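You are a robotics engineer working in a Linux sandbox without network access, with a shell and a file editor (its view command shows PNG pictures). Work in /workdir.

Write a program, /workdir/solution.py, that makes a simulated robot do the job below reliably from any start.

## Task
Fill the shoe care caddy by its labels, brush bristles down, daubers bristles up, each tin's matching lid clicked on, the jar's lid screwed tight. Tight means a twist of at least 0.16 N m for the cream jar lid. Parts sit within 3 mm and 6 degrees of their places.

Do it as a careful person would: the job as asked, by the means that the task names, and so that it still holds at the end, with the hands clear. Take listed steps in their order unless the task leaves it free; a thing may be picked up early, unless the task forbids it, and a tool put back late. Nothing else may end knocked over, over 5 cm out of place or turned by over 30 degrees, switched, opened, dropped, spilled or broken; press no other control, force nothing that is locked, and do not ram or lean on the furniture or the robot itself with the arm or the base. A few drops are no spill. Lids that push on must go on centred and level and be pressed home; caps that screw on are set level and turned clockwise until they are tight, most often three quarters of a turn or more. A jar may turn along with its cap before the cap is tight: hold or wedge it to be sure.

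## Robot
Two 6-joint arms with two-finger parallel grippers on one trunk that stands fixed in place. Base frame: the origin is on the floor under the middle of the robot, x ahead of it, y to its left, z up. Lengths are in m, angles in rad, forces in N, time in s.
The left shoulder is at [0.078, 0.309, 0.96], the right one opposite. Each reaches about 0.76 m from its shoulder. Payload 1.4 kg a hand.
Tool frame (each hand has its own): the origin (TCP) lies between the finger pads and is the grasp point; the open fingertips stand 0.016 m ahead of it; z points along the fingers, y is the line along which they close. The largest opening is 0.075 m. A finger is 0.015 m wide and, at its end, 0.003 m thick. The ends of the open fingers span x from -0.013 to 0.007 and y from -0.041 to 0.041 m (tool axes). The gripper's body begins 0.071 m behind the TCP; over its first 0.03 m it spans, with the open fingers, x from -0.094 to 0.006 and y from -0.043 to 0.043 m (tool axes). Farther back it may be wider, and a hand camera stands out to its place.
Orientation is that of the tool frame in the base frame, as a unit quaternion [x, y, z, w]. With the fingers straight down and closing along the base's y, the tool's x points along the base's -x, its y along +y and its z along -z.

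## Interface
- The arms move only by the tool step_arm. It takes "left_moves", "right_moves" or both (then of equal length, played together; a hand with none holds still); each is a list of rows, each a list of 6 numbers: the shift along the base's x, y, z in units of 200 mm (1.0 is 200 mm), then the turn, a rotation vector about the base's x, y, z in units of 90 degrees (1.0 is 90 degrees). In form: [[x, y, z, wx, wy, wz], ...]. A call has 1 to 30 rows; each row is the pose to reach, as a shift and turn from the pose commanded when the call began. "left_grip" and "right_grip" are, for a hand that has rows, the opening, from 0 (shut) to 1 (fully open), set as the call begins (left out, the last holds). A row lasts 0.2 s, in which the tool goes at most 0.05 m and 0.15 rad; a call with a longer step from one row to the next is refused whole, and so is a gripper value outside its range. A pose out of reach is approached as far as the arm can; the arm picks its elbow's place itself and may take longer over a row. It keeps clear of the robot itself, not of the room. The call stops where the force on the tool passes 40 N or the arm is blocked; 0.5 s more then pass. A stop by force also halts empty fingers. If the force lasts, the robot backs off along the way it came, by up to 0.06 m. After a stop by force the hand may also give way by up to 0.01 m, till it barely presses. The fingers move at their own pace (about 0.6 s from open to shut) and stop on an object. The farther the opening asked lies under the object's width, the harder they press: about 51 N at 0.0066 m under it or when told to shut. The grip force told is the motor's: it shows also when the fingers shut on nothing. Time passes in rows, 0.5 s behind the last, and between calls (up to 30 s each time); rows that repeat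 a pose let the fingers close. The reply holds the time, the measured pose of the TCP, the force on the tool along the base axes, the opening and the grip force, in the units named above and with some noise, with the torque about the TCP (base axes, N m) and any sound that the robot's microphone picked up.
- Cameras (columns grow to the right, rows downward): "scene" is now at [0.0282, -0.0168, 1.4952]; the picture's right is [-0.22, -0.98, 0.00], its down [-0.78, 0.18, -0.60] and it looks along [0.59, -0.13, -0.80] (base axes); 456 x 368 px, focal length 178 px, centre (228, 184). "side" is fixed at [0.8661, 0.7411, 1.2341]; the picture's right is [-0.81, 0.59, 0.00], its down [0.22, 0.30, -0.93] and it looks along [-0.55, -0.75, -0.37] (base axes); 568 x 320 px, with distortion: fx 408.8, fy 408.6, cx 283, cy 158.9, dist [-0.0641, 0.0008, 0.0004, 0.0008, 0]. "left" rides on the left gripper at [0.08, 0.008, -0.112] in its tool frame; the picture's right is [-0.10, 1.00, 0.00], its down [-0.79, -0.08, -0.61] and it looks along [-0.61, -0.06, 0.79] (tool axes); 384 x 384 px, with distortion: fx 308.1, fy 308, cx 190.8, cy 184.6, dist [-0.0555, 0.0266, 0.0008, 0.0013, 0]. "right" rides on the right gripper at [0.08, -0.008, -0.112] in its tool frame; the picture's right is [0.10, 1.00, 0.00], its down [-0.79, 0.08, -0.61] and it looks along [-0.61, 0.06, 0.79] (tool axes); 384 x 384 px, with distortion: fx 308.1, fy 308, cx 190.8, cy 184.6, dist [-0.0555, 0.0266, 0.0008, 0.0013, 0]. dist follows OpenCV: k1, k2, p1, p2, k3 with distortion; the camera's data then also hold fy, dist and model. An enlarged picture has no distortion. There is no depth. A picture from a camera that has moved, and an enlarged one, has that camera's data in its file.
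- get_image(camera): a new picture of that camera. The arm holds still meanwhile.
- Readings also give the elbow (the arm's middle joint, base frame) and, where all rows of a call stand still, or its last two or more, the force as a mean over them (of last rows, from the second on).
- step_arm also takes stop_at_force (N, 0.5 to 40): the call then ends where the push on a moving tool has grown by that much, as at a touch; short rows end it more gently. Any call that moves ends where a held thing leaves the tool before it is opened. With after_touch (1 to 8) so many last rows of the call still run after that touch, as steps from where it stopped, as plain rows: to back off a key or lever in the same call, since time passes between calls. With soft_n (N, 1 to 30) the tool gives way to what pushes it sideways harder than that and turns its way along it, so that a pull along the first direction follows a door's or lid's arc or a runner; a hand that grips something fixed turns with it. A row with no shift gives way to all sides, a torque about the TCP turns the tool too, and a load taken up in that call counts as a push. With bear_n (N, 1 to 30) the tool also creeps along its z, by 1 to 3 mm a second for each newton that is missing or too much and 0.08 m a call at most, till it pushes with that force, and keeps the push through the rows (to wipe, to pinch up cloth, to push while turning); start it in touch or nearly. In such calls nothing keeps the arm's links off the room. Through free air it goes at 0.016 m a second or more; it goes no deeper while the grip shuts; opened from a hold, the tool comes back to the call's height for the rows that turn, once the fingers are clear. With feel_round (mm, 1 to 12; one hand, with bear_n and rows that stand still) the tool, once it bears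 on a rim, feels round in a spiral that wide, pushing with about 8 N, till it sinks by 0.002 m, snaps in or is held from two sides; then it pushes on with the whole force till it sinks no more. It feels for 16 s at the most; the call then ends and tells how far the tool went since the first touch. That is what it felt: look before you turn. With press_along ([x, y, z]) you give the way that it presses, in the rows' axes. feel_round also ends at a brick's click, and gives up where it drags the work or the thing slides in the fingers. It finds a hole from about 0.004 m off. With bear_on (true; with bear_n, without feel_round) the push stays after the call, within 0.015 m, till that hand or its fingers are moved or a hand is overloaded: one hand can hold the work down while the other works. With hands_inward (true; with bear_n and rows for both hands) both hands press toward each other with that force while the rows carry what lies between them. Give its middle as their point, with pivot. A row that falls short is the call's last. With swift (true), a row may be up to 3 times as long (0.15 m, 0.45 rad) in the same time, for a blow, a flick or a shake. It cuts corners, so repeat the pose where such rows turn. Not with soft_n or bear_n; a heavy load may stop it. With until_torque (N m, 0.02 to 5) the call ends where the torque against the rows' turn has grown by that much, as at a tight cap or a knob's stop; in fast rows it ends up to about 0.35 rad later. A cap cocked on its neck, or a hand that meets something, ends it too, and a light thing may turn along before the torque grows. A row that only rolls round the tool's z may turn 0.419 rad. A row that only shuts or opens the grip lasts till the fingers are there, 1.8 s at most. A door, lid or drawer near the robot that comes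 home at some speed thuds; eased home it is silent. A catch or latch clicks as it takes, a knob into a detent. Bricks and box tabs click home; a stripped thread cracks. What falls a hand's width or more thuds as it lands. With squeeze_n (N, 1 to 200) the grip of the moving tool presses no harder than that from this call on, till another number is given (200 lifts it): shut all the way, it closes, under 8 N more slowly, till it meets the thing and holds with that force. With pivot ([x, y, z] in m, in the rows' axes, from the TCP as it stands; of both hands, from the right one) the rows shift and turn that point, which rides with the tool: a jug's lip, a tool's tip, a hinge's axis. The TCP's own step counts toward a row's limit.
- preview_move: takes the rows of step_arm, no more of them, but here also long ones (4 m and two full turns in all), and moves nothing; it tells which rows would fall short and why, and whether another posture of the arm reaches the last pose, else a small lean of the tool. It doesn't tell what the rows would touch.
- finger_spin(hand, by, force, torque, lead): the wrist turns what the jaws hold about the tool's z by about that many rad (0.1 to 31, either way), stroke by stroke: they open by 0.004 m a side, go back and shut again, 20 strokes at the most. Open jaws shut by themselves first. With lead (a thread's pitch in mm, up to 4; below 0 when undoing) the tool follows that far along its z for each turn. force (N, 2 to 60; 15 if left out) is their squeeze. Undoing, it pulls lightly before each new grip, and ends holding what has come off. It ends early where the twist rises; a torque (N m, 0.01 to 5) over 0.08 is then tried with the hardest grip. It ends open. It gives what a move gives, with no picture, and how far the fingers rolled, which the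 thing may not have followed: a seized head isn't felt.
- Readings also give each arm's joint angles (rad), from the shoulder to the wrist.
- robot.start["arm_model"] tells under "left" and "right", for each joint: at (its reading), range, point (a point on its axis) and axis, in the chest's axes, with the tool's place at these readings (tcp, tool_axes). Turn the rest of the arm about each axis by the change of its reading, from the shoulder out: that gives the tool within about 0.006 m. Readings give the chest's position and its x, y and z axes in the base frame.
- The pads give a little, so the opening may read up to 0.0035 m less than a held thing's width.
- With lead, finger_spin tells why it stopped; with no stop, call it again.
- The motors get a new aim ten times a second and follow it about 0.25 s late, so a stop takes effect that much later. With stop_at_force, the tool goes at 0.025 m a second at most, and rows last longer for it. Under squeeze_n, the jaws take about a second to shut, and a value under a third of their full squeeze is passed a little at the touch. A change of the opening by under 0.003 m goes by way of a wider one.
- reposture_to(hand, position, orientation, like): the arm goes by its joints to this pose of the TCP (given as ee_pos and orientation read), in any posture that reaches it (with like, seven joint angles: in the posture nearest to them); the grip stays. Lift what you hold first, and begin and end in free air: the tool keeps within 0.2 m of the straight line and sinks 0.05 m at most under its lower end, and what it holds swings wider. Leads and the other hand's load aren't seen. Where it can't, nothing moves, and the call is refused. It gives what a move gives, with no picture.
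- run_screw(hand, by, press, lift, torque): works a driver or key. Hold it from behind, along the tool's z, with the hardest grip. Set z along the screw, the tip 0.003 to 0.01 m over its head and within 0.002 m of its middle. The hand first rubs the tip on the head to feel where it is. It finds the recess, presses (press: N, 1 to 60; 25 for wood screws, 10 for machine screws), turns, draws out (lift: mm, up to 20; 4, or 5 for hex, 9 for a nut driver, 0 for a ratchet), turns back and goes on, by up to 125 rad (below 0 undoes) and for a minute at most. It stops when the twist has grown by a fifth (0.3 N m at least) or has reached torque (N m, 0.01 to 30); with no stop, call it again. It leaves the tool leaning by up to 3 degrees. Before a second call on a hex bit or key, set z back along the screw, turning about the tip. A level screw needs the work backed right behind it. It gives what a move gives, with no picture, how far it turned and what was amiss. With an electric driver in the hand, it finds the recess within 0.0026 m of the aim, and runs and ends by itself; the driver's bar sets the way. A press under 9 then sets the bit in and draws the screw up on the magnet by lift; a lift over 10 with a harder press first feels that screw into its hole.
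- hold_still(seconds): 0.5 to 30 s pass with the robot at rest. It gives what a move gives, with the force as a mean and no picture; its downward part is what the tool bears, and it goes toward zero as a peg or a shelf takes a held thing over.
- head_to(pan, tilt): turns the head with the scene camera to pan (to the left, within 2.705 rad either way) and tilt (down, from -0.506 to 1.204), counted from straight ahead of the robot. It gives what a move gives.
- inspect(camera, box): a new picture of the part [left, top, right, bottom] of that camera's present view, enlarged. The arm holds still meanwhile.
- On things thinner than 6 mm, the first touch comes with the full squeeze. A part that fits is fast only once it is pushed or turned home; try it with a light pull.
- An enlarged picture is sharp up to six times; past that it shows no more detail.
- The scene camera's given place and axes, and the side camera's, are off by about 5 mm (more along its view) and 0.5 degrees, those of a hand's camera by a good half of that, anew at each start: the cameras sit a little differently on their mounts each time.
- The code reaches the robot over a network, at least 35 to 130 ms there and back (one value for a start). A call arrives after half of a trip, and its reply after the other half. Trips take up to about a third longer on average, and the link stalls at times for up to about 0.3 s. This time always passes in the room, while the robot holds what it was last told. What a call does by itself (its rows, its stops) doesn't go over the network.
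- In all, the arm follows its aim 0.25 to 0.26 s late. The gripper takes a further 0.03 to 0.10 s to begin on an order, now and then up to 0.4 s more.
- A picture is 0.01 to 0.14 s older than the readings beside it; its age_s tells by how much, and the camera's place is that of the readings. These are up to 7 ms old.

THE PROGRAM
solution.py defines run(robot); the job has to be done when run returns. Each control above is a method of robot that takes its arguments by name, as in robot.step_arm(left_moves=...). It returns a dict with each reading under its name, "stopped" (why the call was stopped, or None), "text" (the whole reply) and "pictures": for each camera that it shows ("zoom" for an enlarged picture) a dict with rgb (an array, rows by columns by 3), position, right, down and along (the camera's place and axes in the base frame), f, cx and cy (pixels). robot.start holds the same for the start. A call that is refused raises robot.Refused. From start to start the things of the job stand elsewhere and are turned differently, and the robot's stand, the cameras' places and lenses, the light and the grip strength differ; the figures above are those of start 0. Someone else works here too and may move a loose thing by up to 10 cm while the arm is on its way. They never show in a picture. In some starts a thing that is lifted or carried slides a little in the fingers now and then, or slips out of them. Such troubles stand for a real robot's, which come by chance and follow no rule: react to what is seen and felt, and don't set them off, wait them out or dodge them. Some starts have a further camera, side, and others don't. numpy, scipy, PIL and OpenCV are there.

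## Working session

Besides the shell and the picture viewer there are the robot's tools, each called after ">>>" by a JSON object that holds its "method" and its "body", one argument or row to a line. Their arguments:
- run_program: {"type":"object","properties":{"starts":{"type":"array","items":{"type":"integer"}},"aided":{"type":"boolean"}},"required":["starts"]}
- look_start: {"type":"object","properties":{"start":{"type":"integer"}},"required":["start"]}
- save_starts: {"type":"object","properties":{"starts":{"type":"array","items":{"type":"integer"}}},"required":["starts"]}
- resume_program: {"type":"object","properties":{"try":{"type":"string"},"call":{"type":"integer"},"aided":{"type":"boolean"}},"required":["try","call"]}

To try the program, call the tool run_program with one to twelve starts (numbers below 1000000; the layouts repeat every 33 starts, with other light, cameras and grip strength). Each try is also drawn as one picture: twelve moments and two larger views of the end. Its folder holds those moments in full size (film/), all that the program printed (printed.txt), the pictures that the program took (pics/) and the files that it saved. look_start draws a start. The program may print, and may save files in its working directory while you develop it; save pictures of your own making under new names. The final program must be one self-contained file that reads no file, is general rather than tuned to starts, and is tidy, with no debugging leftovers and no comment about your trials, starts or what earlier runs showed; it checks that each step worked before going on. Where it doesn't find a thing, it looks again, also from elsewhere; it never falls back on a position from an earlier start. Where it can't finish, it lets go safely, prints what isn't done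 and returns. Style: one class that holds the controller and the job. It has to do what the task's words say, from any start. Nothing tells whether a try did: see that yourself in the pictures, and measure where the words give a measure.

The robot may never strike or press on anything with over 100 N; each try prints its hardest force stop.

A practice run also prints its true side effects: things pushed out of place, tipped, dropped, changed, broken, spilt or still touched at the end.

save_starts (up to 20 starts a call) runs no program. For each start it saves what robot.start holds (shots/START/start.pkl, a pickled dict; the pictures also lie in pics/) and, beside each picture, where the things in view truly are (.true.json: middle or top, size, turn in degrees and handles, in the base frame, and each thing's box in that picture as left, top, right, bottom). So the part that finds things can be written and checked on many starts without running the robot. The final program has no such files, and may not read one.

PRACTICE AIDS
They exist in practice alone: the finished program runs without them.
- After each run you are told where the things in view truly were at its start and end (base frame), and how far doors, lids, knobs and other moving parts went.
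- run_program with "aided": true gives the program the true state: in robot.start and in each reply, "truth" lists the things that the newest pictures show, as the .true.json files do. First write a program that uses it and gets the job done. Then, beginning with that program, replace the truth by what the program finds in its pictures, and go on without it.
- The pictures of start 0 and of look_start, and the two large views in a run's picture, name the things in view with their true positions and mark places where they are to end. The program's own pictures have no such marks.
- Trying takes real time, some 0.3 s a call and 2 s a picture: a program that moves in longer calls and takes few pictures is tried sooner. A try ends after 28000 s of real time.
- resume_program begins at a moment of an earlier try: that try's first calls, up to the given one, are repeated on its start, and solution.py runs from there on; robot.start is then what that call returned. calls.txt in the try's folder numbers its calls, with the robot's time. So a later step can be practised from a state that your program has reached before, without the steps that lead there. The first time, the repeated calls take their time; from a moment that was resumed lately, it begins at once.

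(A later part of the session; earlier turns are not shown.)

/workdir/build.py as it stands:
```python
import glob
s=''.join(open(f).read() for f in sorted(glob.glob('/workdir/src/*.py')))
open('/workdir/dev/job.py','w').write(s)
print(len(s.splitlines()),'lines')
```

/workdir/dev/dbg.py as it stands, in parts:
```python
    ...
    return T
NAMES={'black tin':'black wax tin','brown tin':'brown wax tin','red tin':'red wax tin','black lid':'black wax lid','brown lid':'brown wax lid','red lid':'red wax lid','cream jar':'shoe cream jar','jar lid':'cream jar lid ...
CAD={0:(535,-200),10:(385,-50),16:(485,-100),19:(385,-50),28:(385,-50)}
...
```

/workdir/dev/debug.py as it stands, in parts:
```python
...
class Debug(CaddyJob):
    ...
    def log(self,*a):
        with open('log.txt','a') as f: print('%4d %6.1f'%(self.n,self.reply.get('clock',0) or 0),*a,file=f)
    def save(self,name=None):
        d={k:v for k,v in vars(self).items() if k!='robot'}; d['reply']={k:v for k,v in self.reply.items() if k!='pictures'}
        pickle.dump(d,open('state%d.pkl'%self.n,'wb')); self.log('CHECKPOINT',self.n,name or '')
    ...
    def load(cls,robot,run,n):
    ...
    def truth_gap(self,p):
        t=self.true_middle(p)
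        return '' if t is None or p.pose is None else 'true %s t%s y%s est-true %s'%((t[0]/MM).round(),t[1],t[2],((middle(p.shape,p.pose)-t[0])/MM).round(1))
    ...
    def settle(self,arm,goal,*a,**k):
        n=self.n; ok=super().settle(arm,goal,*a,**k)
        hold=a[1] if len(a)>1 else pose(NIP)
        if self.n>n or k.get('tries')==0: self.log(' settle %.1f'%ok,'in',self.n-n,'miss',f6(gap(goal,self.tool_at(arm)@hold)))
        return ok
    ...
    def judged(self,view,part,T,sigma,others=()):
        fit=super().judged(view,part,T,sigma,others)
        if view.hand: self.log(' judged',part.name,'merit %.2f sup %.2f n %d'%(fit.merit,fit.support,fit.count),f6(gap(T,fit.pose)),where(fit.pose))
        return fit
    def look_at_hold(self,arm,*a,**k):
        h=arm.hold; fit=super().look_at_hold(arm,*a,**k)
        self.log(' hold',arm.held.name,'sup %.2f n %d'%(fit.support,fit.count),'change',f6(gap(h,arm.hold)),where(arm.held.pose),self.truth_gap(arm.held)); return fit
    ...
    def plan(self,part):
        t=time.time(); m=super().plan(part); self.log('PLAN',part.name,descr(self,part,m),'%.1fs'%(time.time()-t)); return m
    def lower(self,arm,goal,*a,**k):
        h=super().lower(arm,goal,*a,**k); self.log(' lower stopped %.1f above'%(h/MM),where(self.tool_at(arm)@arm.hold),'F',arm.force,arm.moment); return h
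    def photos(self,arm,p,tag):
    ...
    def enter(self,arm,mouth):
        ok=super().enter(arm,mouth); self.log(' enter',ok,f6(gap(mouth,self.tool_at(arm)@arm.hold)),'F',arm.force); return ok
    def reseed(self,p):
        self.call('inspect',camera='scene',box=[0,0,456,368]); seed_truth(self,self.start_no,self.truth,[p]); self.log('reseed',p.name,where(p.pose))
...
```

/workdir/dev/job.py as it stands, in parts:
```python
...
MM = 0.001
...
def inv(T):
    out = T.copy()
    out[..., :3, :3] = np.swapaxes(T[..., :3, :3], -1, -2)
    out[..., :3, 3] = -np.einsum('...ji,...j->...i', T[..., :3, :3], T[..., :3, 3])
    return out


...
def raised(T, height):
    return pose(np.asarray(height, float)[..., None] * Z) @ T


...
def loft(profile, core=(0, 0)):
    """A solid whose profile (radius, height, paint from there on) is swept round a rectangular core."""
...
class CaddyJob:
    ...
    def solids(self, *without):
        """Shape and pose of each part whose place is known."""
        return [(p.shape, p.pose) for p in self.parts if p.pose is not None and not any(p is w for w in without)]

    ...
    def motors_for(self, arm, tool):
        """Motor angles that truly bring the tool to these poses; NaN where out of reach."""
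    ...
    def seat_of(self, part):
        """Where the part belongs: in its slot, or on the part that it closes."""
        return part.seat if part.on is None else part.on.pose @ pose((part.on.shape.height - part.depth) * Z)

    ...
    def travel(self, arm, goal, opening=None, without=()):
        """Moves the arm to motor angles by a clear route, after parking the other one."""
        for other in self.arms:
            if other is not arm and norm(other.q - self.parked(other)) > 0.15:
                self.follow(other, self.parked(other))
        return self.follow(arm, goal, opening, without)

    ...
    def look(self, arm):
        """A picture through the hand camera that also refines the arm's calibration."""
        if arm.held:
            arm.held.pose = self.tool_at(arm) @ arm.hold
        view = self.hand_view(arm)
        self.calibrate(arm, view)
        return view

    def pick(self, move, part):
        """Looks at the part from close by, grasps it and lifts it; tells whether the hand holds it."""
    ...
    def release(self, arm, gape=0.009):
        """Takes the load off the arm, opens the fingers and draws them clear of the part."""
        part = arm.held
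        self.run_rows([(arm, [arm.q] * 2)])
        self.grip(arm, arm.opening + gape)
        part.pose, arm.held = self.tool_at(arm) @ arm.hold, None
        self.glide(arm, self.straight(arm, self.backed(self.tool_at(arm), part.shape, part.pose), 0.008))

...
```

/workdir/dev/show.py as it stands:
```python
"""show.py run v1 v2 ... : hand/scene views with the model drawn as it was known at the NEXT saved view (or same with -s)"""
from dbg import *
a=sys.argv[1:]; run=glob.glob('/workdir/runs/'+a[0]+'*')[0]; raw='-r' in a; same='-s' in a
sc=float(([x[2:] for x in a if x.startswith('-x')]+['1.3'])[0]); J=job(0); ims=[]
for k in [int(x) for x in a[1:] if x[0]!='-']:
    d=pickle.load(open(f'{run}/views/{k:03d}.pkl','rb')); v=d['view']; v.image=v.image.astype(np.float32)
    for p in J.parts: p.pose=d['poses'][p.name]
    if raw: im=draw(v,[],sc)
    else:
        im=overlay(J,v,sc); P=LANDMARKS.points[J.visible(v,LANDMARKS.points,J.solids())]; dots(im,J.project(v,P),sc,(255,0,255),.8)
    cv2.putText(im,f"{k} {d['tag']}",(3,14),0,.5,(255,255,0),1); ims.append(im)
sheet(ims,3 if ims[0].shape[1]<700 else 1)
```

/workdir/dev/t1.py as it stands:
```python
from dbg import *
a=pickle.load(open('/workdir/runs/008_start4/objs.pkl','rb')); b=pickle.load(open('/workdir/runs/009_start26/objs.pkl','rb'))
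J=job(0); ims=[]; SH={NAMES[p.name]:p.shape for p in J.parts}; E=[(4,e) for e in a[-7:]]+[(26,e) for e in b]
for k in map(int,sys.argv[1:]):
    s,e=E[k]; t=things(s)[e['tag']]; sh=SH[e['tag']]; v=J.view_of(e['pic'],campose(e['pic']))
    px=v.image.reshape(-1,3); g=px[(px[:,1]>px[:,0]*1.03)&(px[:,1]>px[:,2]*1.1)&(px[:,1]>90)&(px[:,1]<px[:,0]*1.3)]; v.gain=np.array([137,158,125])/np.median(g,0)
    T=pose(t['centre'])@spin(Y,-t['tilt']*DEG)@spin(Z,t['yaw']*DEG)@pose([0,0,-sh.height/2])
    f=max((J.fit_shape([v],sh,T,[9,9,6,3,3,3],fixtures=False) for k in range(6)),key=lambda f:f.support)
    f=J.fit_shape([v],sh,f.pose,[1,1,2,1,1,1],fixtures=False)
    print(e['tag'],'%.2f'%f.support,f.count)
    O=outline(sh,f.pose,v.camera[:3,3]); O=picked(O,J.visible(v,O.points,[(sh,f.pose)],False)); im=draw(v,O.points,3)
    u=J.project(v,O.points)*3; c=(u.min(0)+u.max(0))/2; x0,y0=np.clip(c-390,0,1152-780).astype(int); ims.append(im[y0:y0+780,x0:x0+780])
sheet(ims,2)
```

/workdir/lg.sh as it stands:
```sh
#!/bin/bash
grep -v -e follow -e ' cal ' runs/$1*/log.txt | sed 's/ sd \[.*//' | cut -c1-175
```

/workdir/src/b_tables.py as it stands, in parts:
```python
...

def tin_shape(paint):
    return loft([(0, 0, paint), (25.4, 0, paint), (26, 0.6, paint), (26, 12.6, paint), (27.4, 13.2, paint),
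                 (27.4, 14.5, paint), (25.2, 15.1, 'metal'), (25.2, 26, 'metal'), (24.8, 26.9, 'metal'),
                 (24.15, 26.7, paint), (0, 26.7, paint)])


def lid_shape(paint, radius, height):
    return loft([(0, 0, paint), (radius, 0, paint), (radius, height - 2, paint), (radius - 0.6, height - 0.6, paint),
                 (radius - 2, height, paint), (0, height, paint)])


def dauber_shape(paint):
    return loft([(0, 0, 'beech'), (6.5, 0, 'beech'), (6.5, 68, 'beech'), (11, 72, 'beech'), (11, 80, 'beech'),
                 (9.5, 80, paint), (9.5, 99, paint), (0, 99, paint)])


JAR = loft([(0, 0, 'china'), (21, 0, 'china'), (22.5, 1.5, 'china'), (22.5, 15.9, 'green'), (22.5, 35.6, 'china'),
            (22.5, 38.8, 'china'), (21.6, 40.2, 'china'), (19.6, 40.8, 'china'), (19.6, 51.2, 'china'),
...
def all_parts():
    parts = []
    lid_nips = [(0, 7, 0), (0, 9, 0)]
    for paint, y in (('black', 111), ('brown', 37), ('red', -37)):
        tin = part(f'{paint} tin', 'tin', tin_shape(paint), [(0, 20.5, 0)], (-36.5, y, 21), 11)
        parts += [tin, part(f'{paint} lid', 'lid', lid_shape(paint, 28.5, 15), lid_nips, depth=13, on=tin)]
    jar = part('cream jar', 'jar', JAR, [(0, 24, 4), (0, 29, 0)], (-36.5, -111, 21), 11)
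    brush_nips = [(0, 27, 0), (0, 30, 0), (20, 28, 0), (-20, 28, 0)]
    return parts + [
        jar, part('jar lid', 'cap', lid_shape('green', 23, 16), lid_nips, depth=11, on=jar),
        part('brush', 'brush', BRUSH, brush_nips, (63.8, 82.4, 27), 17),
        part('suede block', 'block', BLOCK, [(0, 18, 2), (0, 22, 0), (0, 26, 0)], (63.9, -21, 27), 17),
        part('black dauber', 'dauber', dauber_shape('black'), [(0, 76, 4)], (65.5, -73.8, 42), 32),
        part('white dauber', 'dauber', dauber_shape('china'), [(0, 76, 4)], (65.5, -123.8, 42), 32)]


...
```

View /workdir/v.png

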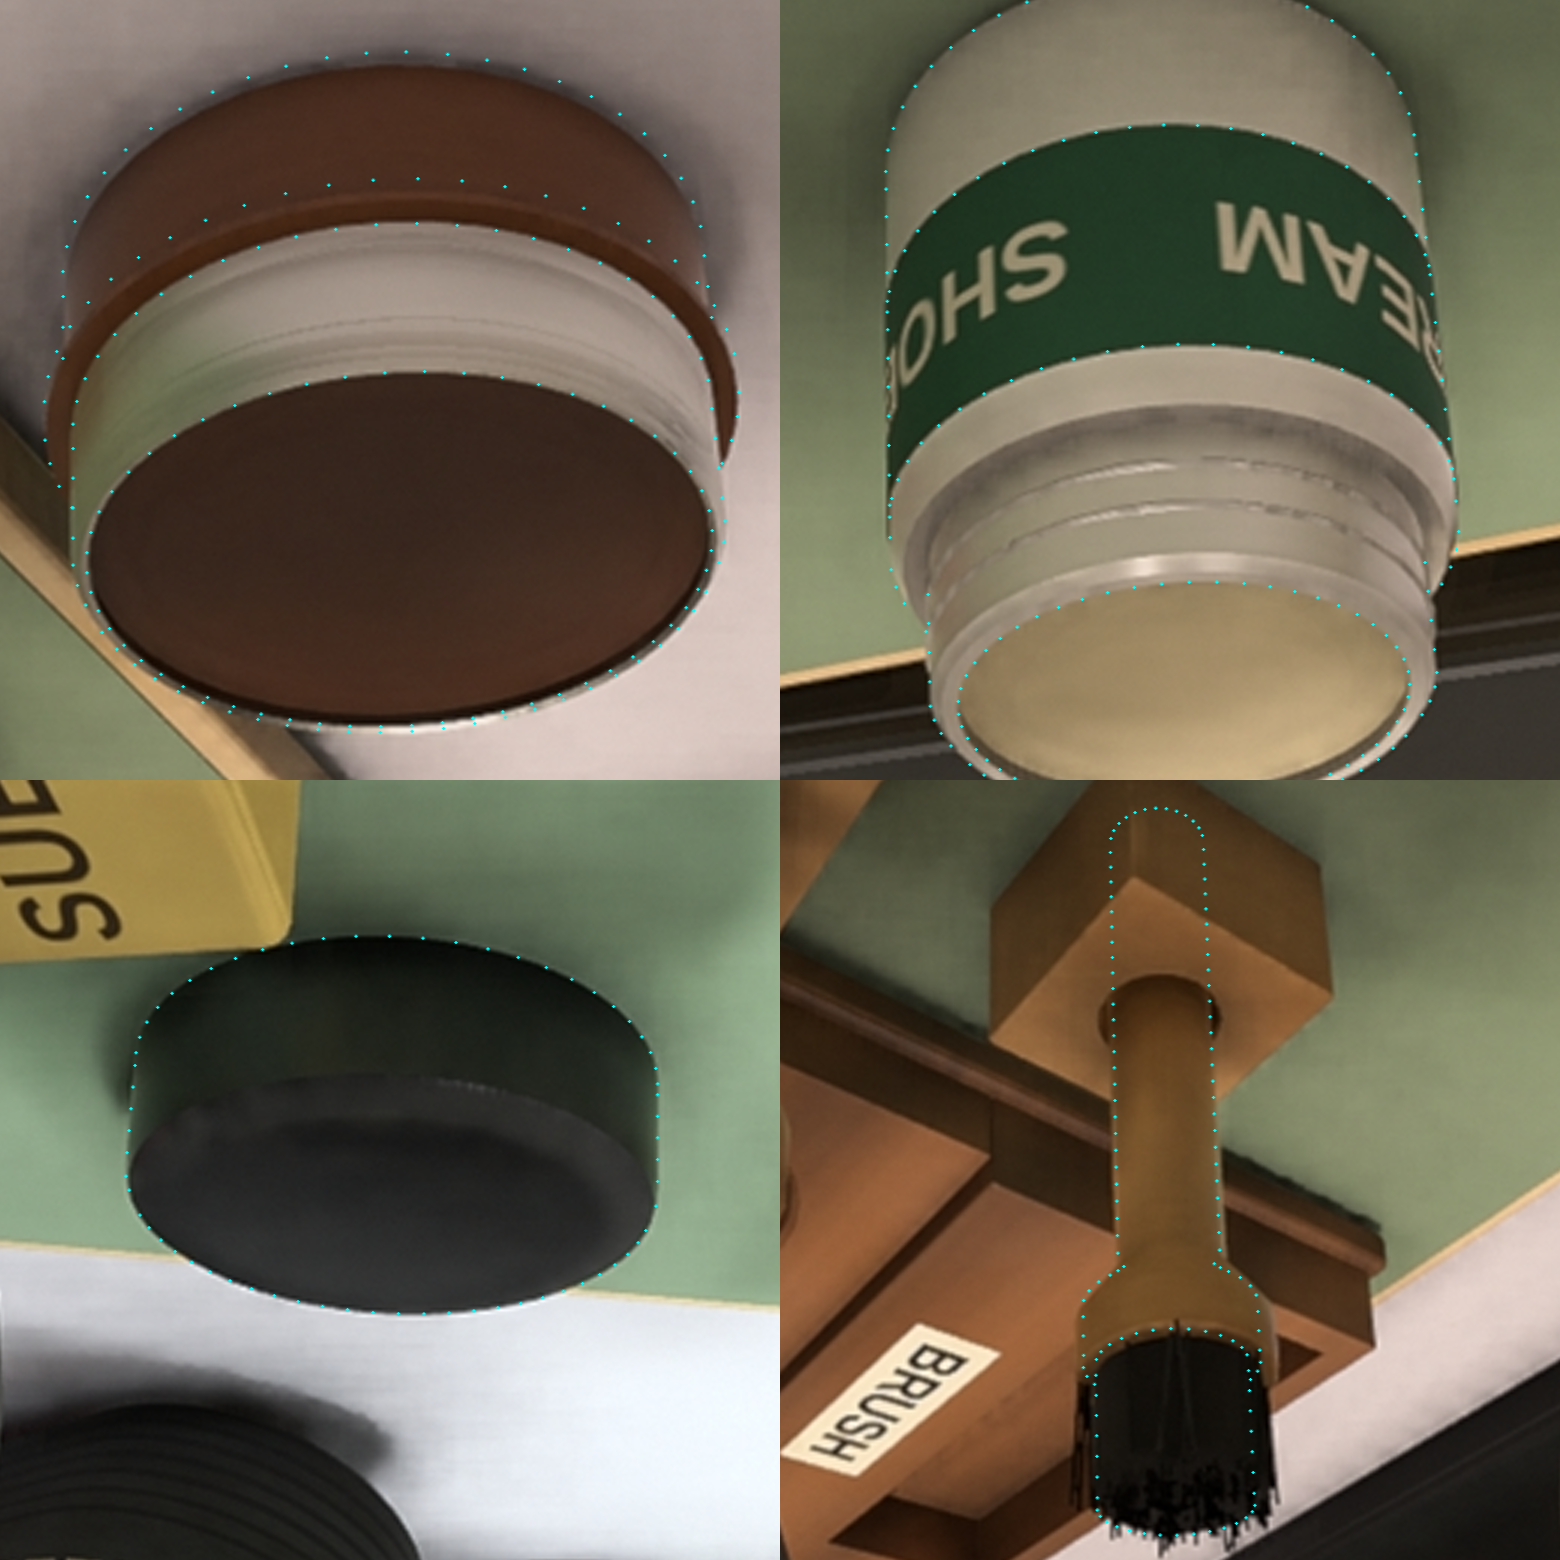

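```bash
cd /workdir; python - <<'E'
s=open('src/b_tables.py').read()
old=s[s.index("def tin_shape"):s.index("def lid_shape")]
s=s.replace(old,'''def tin_shape(paint):
    return loft([(0, 0, paint), (24, 0, paint), (25.7, 1.7, paint), (26, 9, paint), (27.4, 14.6, paint),
                 (25.2, 15.1, 'metal'), (25.2, 26, 'metal'), (24.8, 26.9, 'metal'), (24.15, 26.7, paint),
                 (0, 26.7, paint)])


''')
old=s[s.index("def dauber_shape"):s.index("JAR = loft")]
s=s.replace(old,'''def dauber_shape(paint):
    return loft([(0, 0, 'beech'), (6.6, 0, 'beech'), (6.6, 67, 'beech'), (11.8, 74, 'beech'), (11.8, 80, 'beech'),
                 (11, 80.3, paint), (11, 96, paint), (9, 99, paint), (0, 99, paint)])


''')
s=s.replace("depth=13, on=tin","depth=12, on=tin").replace("(-36.5, y, 21), 11)","(-36.5, y, 21), 10.7)").replace("(-36.5, -111, 21), 11)","(-36.5, -111, 21), 10.7)").replace("27), 17)","27), 16.8)")
open('src/b_tables.py','w').write(s)
E
python build.py; (cd dev; python t1.py 8 7 13)
cat > solution.py <<'E'
import sys; sys.path.insert(0,'/workdir/dev')
from debug import *
def run(robot):
    J=Debug.load(robot,'019_start3',269)
    P={p.name:p for p in J.parts}
    for n in ('red tin','brown tin','black tin','cream jar'): P[n].pose=P[n].seat
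    arm=J.arms[1]
    J.photos(arm,P['red lid'],'red lid')
    p=P['red lid']
    for k in range(2):
        m=J.plan(p); ok=J.pick(m,p)
        if ok: break
        J.reseed(p)
    arm=m.arm
    J.travel(arm,J.motors_for(arm,raised(m.goal,.05)@inv(arm.hold)))
    J.look_at_hold(arm)
    v=J.look(arm); f=J.judged(v,p.on,p.on.pose,(1,1,.3,.3,.3,1),J.solids(p.on)); p.on.pose=f.pose; J.log(J.truth_gap(p.on))
    goal=J.seat_of(p)
    J.enter(arm,raised(goal,p.depth)); J.save()
    for b in (0,6,14,24,36,50):
        J.lower(arm,goal,b*MM); J.log(J.reply['text'][-200:].replace('\n',' / ') if b in (0,50) else '')
    J.look_at_hold(arm); J.release(arm); v=J.look(arm); f=J.judged(v,p,p.pose,(2,2,4,2,2,2)); p.pose=f.pose; J.log(J.truth_gap(p))
    J.save()
E
```

```text
1332 lines
brown wax tin 0.63 165
brown wax tin 0.65 171
black dauber 0.27 125
```

>>> {"method": "resume_program", "body": {
  "try": "019_start3",
  "call": 269,
  "aided": true
}}

```text
start 3: the program ran to its end; ended at 491 s after 44 calls; force stops 0; side effects: none; picture: runs/020_start3/film.png
truly, at the start (base frame, m): black wax tin middle [0.316, 0.099, 0.775], turned -11.0 degrees; brown wax tin middle [0.364, 0.274, 0.771], turned 45.0 degrees; red wax tin middle [0.426, 0.119, 0.775], turned 89.0 degrees; shoe cream jar middle [0.448, 0.233, 0.787], turned -59.0 degrees; horsehair brush middle [0.438, -0.499, 0.779], turned -72.0 degrees; suede block middle [0.255, -0.542, 0.778], turned 139.0 degrees; black dauber middle [0.395, 0.04, 0.811], turned -90.0 degrees; white dauber middle [0.282, 0.033, 0.811], turned 179.0 degrees; black wax lid middle [0.445, -0.385, 0.769], turned -90.0 degrees; brown wax lid middle [0.219, -0.32, 0.765], turned -163.0 degrees; red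 wax lid middle [0.345, -0.496, 0.769], turned 35.0 degrees; cream jar lid middle [0.241, 0.271, 0.764], turned -61.0 degrees; shoe care caddy middle [0.385, -0.15, 0.782], turned -90.0 degrees; shoe care work board middle [0.365, -0.15, 0.768], turned -90.0 degrees; loose side post middle [0.661, -0.105, 0.926], turned -112.0 degrees; lower side post middle [0.641, -0.2, 0.832], turned -88.0 degrees
truly, at the end (base frame, m): black wax tin middle [0.349, -0.039, 0.785], turned -14.0 degrees; brown wax tin middle [0.349, -0.112, 0.785], turned -96.0 degrees; red wax tin middle [0.349, -0.187, 0.785], turned 59.0 degrees; shoe cream jar middle [0.349, -0.262, 0.797], turned -105.0 degrees; horsehair brush middle [0.447, -0.069, 0.789], turned 90.0 degrees; suede block middle [0.449, -0.172, 0.788], turned -90.0 degrees; black dauber middle [0.395, 0.04, 0.811], turned -90.0 degrees; white dauber middle [0.282, 0.033, 0.811], turned 179.0 degrees; black wax lid middle [0.445, -0.385, 0.769], turned -90.0 degrees; brown wax lid middle [0.219, -0.32, 0.765], turned -163.0 degrees; red wax lid middle [0.349, -0.187, 0.794], turned 89.0 degrees; cream jar lid middle [0.24, 0.271, 0.764], turned -61.0 degrees; shoe care caddy middle [0.385, -0.15, 0.782], turned -90.0 degrees; shoe care work board middle [0.365, -0.15, 0.768], turned -90.0 degrees; lower side post middle [0.641, -0.2, 0.832], turned -88.0 degrees; loose side post middle [0.661, -0.105, 0.926], turned -112.0 degrees
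truly, parts that move: spray trigger turns from 0 (shut) to 20 (open) degrees: -0 at the start, -0 to -0 on the way, -0 at the end
```

```bash
cd /workdir; ./lg.sh 020
```

```text
 276  432.2 photo red lid 44
 280  437.6 photo red lid 46
 284  445.1 photo red lid 48
 288  449.6 photo red lid 50
 288  449.6 PLAN red lid rH0.2@0 0.2s
 290  453.3  judged red lid merit 1.66 sup 0.78 n 66 [1.0 -1.0 -2.4 | -0.4 -1.0 0.0] (-39.0 -347.0 -1.9 t1.1)
 292  456.4  settle 0.7 in 1 miss [-0.1 0.3 0.8 | -0.1 0.3 0.0]
 293  458.6  grip 0.0 -> 54.8 50.0
 297  467.4  hold red lid sup 0.68 n 51 change [0.5 -0.0 -1.4 | 1.1 -0.1 0.0] (-37.2 -37.9 77.9 t1.1) true [-38. -38.  86.] t1 y90.0 est-true [ 0.8  0.3 -0.6]
 298  467.4  judged red tin merit 0.92 sup 0.44 n 90 [-0.4 -0.3 0.1 | -0.0 -0.0 0.0] (-36.9 -37.3 10.4 t0.0)
 298  467.4 true [-37. -37.  24.] t0 y59.0 est-true [ 0.1 -0.3 -0.1]
 300  470.9  settle 0.5 in 2 miss [0.1 0.3 0.3 | 0.2 -0.1 -0.6]
 301  470.9  hold red lid sup 0.67 n 51 change [0.3 0.0 -0.3 | -0.5 0.5 0.0] (-34.7 -36.5 42.3 t0.6) true [-35. -37.  50.] t1 y89.0 est-true [ 0.3  0.5 -0.2]
 301  470.9  settle 0.4 in 0 miss [0.3 0.2 0.5 | 0.5 0.4 -0.8]
 302  473.0  enter True [-0.7 -0.3 -5.1 | -1.1 1.4 -75.8] F [-1.2 -0.2 -0.6]
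 302  473.0 CHECKPOINT 302 
 303  474.6  lower stopped 1.1 above (-36.0 -37.2 26.4 t0.2) F [0.9 0.2 1. ] [0.02 0.06 0.04]
 303  474.6 96] / right joints allow a turn about the tool's z of: [2.094, -2.269] / chest position: [-0.0, 0.0001, 0.9599] / chest axes: [[1.0, 0.0, 0.0], [0.0, 1.0, 0.0], [0
 304  476.2   CALL step_arm {} STOP None {'heard': 'snap'}
 304  476.2  lower stopped -1.2 above (-35.8 -37.4 24.1 t0.3) F [-1.1 -0.8  3.1] [-0.08 -0.07  0.  ]
 304  476.2 
 305  478.0  lower stopped -1.7 above (-35.7 -37.5 23.6 t0.5) F [-3.5 -0.4  7.4] [-0.09 -0.14 -0.01]
 305  478.0 
 306  480.2  lower stopped -2.7 above (-35.3 -37.7 22.6 t0.4) F [-1.5  1.4 13.5] [-0.19 -0.06 -0.02]
 306  480.2 
 307  482.8  lower stopped -3.5 above (-35.6 -37.3 21.9 t0.4) F [-2.2 -1.4 20.4] [-0.23 -0.03  0.04]
 307  482.8 
 308  486.1  lower stopped -4.7 above (-35.1 -37.2 20.6 t0.3) F [-3.9 -1.3 29. ] [-0.2  -0.09  0.02]
 308  486.1  allow a turn about the tool's z of: [1.92, -2.269] / chest position: [-0.0003, 0.0002, 0.9599] / chest axes: [[1.0, 0.0, 0.0004], [0.0, 1.0, -0.0002], [-0.0004, 0
 309  486.1  hold red lid sup 0.68 n 53 change [-0.2 0.0 0.1 | -0.6 -3.1 -0.0] (-35.4 -37.0 23.9 t3.5) true [-36. -37.  33.] t0 y89.0 est-true [ 0.2 -0.2 -1.6]
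 311  488.6  grip 63.8 -> 63.9 0.0
 313  490.8  judged red lid merit 1.47 sup 0.64 n 66 [-1.0 -0.3 -2.1 | -0.7 -0.0 -0.0] (-35.6 -37.2 24.9 t3.5)
 313  490.8 true [-36. -37.  33.] t0 y89.0 est-true [-0.1 -0.2 -0.6]
 313  490.8 CHECKPOINT 313 
```

```bash
cd /workdir
cat > solution.py <<'E'
import sys; sys.path.insert(0,'/workdir/dev')
from debug import *
def run(robot):
    J=Debug.load(robot,'020_start3',313)
    P={p.name:p for p in J.parts}; P['red lid'].pose=J.seat_of(P['red lid'])
    J.photos(J.arms[1],P['red lid'],'red lid on')
    p=P['jar lid']
    for k in range(3):
        m=J.plan(p); ok=J.pick(m,p)
        if not ok: J.reseed(p); continue
        if m.home: break
        J.put(m,p); J.release(m.arm)
    arm=m.arm
    J.travel(arm,J.motors_for(arm,raised(m.goal,.05)@inv(arm.hold)))
    J.look_at_hold(arm)
    v=J.look(arm); f=J.judged(v,p.on,p.on.pose,(1,1,.3,.3,.3,1),J.solids(p.on)); p.on.pose=f.pose; J.log(J.truth_gap(p.on))
    goal=J.seat_of(p)
    J.enter(arm,raised(goal,p.depth)); J.save()
    for b in (0,8):
        J.lower(arm,goal,b*MM)
    J.look_at_hold(arm); J.log('q',arm.q/DEG)
    J.save()
E
```

```text
(no output)
```

>>> {"method": "resume_program", "body": {
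  "try": "020_start3",
  "call": 313,
  "aided": true
}}

```text
start 3: the program crashed; ended at 570 s after 63 calls; force stops 0; side effects: none; picture: runs/021_start3/film.png
truly, at the start (base frame, m): black wax tin middle [0.316, 0.099, 0.775], turned -11.0 degrees; brown wax tin middle [0.364, 0.274, 0.771], turned 45.0 degrees; red wax tin middle [0.426, 0.119, 0.775], turned 89.0 degrees; shoe cream jar middle [0.448, 0.233, 0.787], turned -59.0 degrees; horsehair brush middle [0.438, -0.499, 0.779], turned -72.0 degrees; suede block middle [0.255, -0.542, 0.778], turned 139.0 degrees; black dauber middle [0.395, 0.04, 0.811], turned -90.0 degrees; white dauber middle [0.282, 0.033, 0.811], turned 179.0 degrees; black wax lid middle [0.445, -0.385, 0.769], turned -90.0 degrees; brown wax lid middle [0.219, -0.32, 0.765], turned -163.0 degrees; red wax lid middle [0.345, -0.496, 0.769], turned 35.0 degrees; cream jar lid middle [0.241, 0.271, 0.764], turned -61.0 degrees; shoe care caddy middle [0.385, -0.15, 0.782], turned -90.0 degrees; shoe care work board middle [0.365, -0.15, 0.768], turned -90.0 degrees; loose side post middle [0.661, -0.105, 0.926], turned -112.0 degrees; lower side post middle [0.641, -0.2, 0.832], turned -88.0 degrees
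truly, at the end (base frame, m): black wax tin middle [0.349, -0.039, 0.785], turned -14.0 degrees; brown wax tin middle [0.349, -0.112, 0.785], turned -96.0 degrees; red wax tin middle [0.349, -0.187, 0.785], turned 59.0 degrees; shoe cream jar middle [0.349, -0.262, 0.797], turned -105.0 degrees; horsehair brush middle [0.447, -0.069, 0.789], turned 90.0 degrees; suede block middle [0.449, -0.172, 0.788], turned -90.0 degrees; black dauber middle [0.395, 0.04, 0.811], turned -90.0 degrees; white dauber middle [0.282, 0.033, 0.811], turned 179.0 degrees; black wax lid middle [0.445, -0.385, 0.769], turned -90.0 degrees; brown wax lid middle [0.219, -0.32, 0.765], turned -163.0 degrees; red wax lid middle [0.349, -0.187, 0.794], turned 89.0 degrees; cream jar lid middle [0.236, 0.269, 0.764], turned -66.0 degrees; shoe care caddy middle [0.385, -0.15, 0.782], turned -90.0 degrees; shoe care work board middle [0.365, -0.15, 0.768], turned -90.0 degrees; lower side post middle [0.641, -0.2, 0.832], turned -88.0 degrees; loose side post middle [0.661, -0.105, 0.926], turned -112.0 degrees
truly, parts that move: spray trigger turns from 0 (shut) to 20 (open) degrees: -0 at the start, -0 to -0 on the way, -0 at the end
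Traceback (most recent call last):
  File "solution.py", line 15, in run
    J.look_at_hold(arm)
    ~~~~~~~~~~~~~~^^^^^
  File "/workdir/dev/debug.py", line 63, in look_at_hold
    h=arm.hold; fit=super().look_at_hold(arm,*a,**k)
                    ~~~~~~~~~~~~~~~~~~~~^^^^^^^^^^^^
  File "/workdir/dev/job.py", line 1276, in look_at_hold
    fit = self.fit_shape([view], part.shape, tool @ arm.hold, sigma, tool @ pose(NIP), self.solids(part))
                                 ^^^^^^^^^^
AttributeError: 'NoneType' object has no attribute 'shape'
```

```bash
cd /workdir; ./lg.sh 021
```

```text
 317  494.1 photo red lid on 58
 321  499.4 photo red lid on 60
 326  509.0 photo red lid on 62
 330  513.4 photo red lid on 64
 330  513.4 PLAN jar lid rH0.7@50 0.1s
 333  521.8  judged jar lid merit 1.20 sup 0.64 n 66 [0.8 0.1 1.5 | 0.6 -5.5 1.7] (-143.2 418.8 -3.1 t17.4)
 334  523.5  settle 0.6 in 1 miss [-0.6 1.0 4.6 | 0.6 -0.2 0.1]
 338  528.5   CALL step_arm {} STOP None {'right hand out of reach, approached as far as the arm can': "row 1 (row 1: the arm would meet the robot's body; short by 0.008 m and
 345  536.9  settle 4.9 in 10 miss [-1.4 -2.7 -5.9 | -0.9 0.7 0.3]
 346  536.9 reseed jar lid (-143.3 419.3 -4.7 t17.0)
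 346  536.9 PLAN jar lid rH0.8@50 0.1s
 348  538.9  judged jar lid merit 1.37 sup 0.68 n 66 [-1.8 0.0 0.6 | -4.0 5.5 -2.1] (-145.2 419.3 -4.0 t17.4)
 354  547.1   CALL step_arm {} STOP None {'right hand out of reach, approached as far as the arm can': "row 1 (row 1: the arm would meet the robot's body; short by 0.006 m and
 355  548.0   CALL step_arm {} STOP None {'right hand out of reach, approached as far as the arm can': "row 1 (row 1: the arm would meet the robot's body; short by 0.029 m and
 356  548.7   CALL step_arm {} STOP None {'right hand out of reach, approached as far as the arm can': "row 1 (row 1: the arm would meet the robot's body; short by 0.034 m and
 357  549.5   CALL step_arm {} STOP None {'right hand out of reach, approached as far as the arm can': "row 1 (row 1: the arm would meet the robot's body; short by 0.034 m and
 358  550.3   CALL step_arm {} STOP None {'right hand out of reach, approached as far as the arm can': "row 1 (row 1: the arm would meet the robot's body; short by 0.034 m and
 358  550.3  settle 5.1 in 10 miss [-4.4 -7.4 -40.7 | -2.8 0.6 1.7]
 359  551.1   CALL step_arm {} STOP None {'right hand out of reach, approached as far as the arm can': "row 1 (row 1: the arm would meet the robot's body; short by 0.035 m and
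 360  551.9   CALL step_arm {} STOP None {'right hand out of reach, approached as far as the arm can': "row 1 (row 1: the arm would meet the robot's body; short by 0.034 m and
 361  552.7   CALL step_arm {} STOP None {'right hand out of reach, approached as far as the arm can': "row 1 (row 1: the arm would meet the robot's body; short by 0.034 m and
 362  553.5   CALL step_arm {} STOP None {'right hand out of reach, approached as far as the arm can': "row 1 (row 1: the arm would meet the robot's body; short by 0.036 m and
 363  554.3   CALL step_arm {} STOP None {'right hand out of reach, approached as far as the arm can': "row 1 (row 1: the arm would meet the robot's body; short by 0.035 m and
 364  555.0   CALL step_arm {} STOP None {'right hand out of reach, approached as far as the arm can': "row 1 (row 1: the arm would meet the robot's body; short by 0.033 m and
 365  555.8   CALL step_arm {} STOP None {'right hand out of reach, approached as far as the arm can': "row 1 (row 1: the arm would meet the robot's body; short by 0.037 m and
 366  556.6   CALL step_arm {} STOP None {'right hand out of reach, approached as far as the arm can': "row 1 (row 1: the arm would meet the robot's body; short by 0.035 m and
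 367  557.4   CALL step_arm {} STOP None {'right hand out of reach, approached as far as the arm can': "row 1 (row 1: the arm would meet the robot's body; short by 0.034 m and
 368  558.2   CALL step_arm {} STOP None {'right hand out of reach, approached as far as the arm can': "row 1 (row 1: the arm would meet the robot's body; short by 0.036 m and
 369  559.0   CALL step_arm {} STOP None {'right hand out of reach, approached as far as the arm can': "row 1 (row 1: the arm would meet the robot's body; short by 0.035 m and
 369  559.0  settle 12.9 in 10 miss [1.2 -15.4 -7.0 | -2.8 0.7 1.7]
 370  559.0 reseed jar lid (-143.3 419.3 -4.7 t17.0)
 370  559.0 PLAN jar lid rH0.8@50 0.1s
 371  559.9   CALL step_arm {'right_grip': np.float64(0.851063829787234)} STOP None {'right hand out of reach, approached as far as the arm can': "row 1 (row 1: the arm would 
 372  559.9 reseed jar lid (-143.3 419.3 -4.7 t17.0)
```

```bash
cd /workdir && ls src dev && wc -l src/*.py
```

```text
dev:
__pycache__
arm.py
ba.pkl
ba.py
bp.py
cal0.py
cal1.py
cal2.pkl
cal2.py
chk.py
col.py
dbg.py
debug.py
g1.py
job.py
k0.py
l1.py
m1.py
m2.py
over
rings.py
show.py
t1.pkl
t1.py
t2.py
t3.py
t4.py
t5.py
t6.py
t7.py
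t8.py
vis.py

src:
a_head.py
a_head2.py
b_tables.py
c_aaa.py
c_vision.py
d_survey.py
e_arm.py
f_plan.py
g_job.py
  202 src/a_head.py
   90 src/a_head2.py
  142 src/b_tables.py
   16 src/c_aaa.py
  187 src/c_vision.py
  157 src/d_survey.py
  242 src/e_arm.py
  179 src/f_plan.py
  117 src/g_job.py
 1332 total
```

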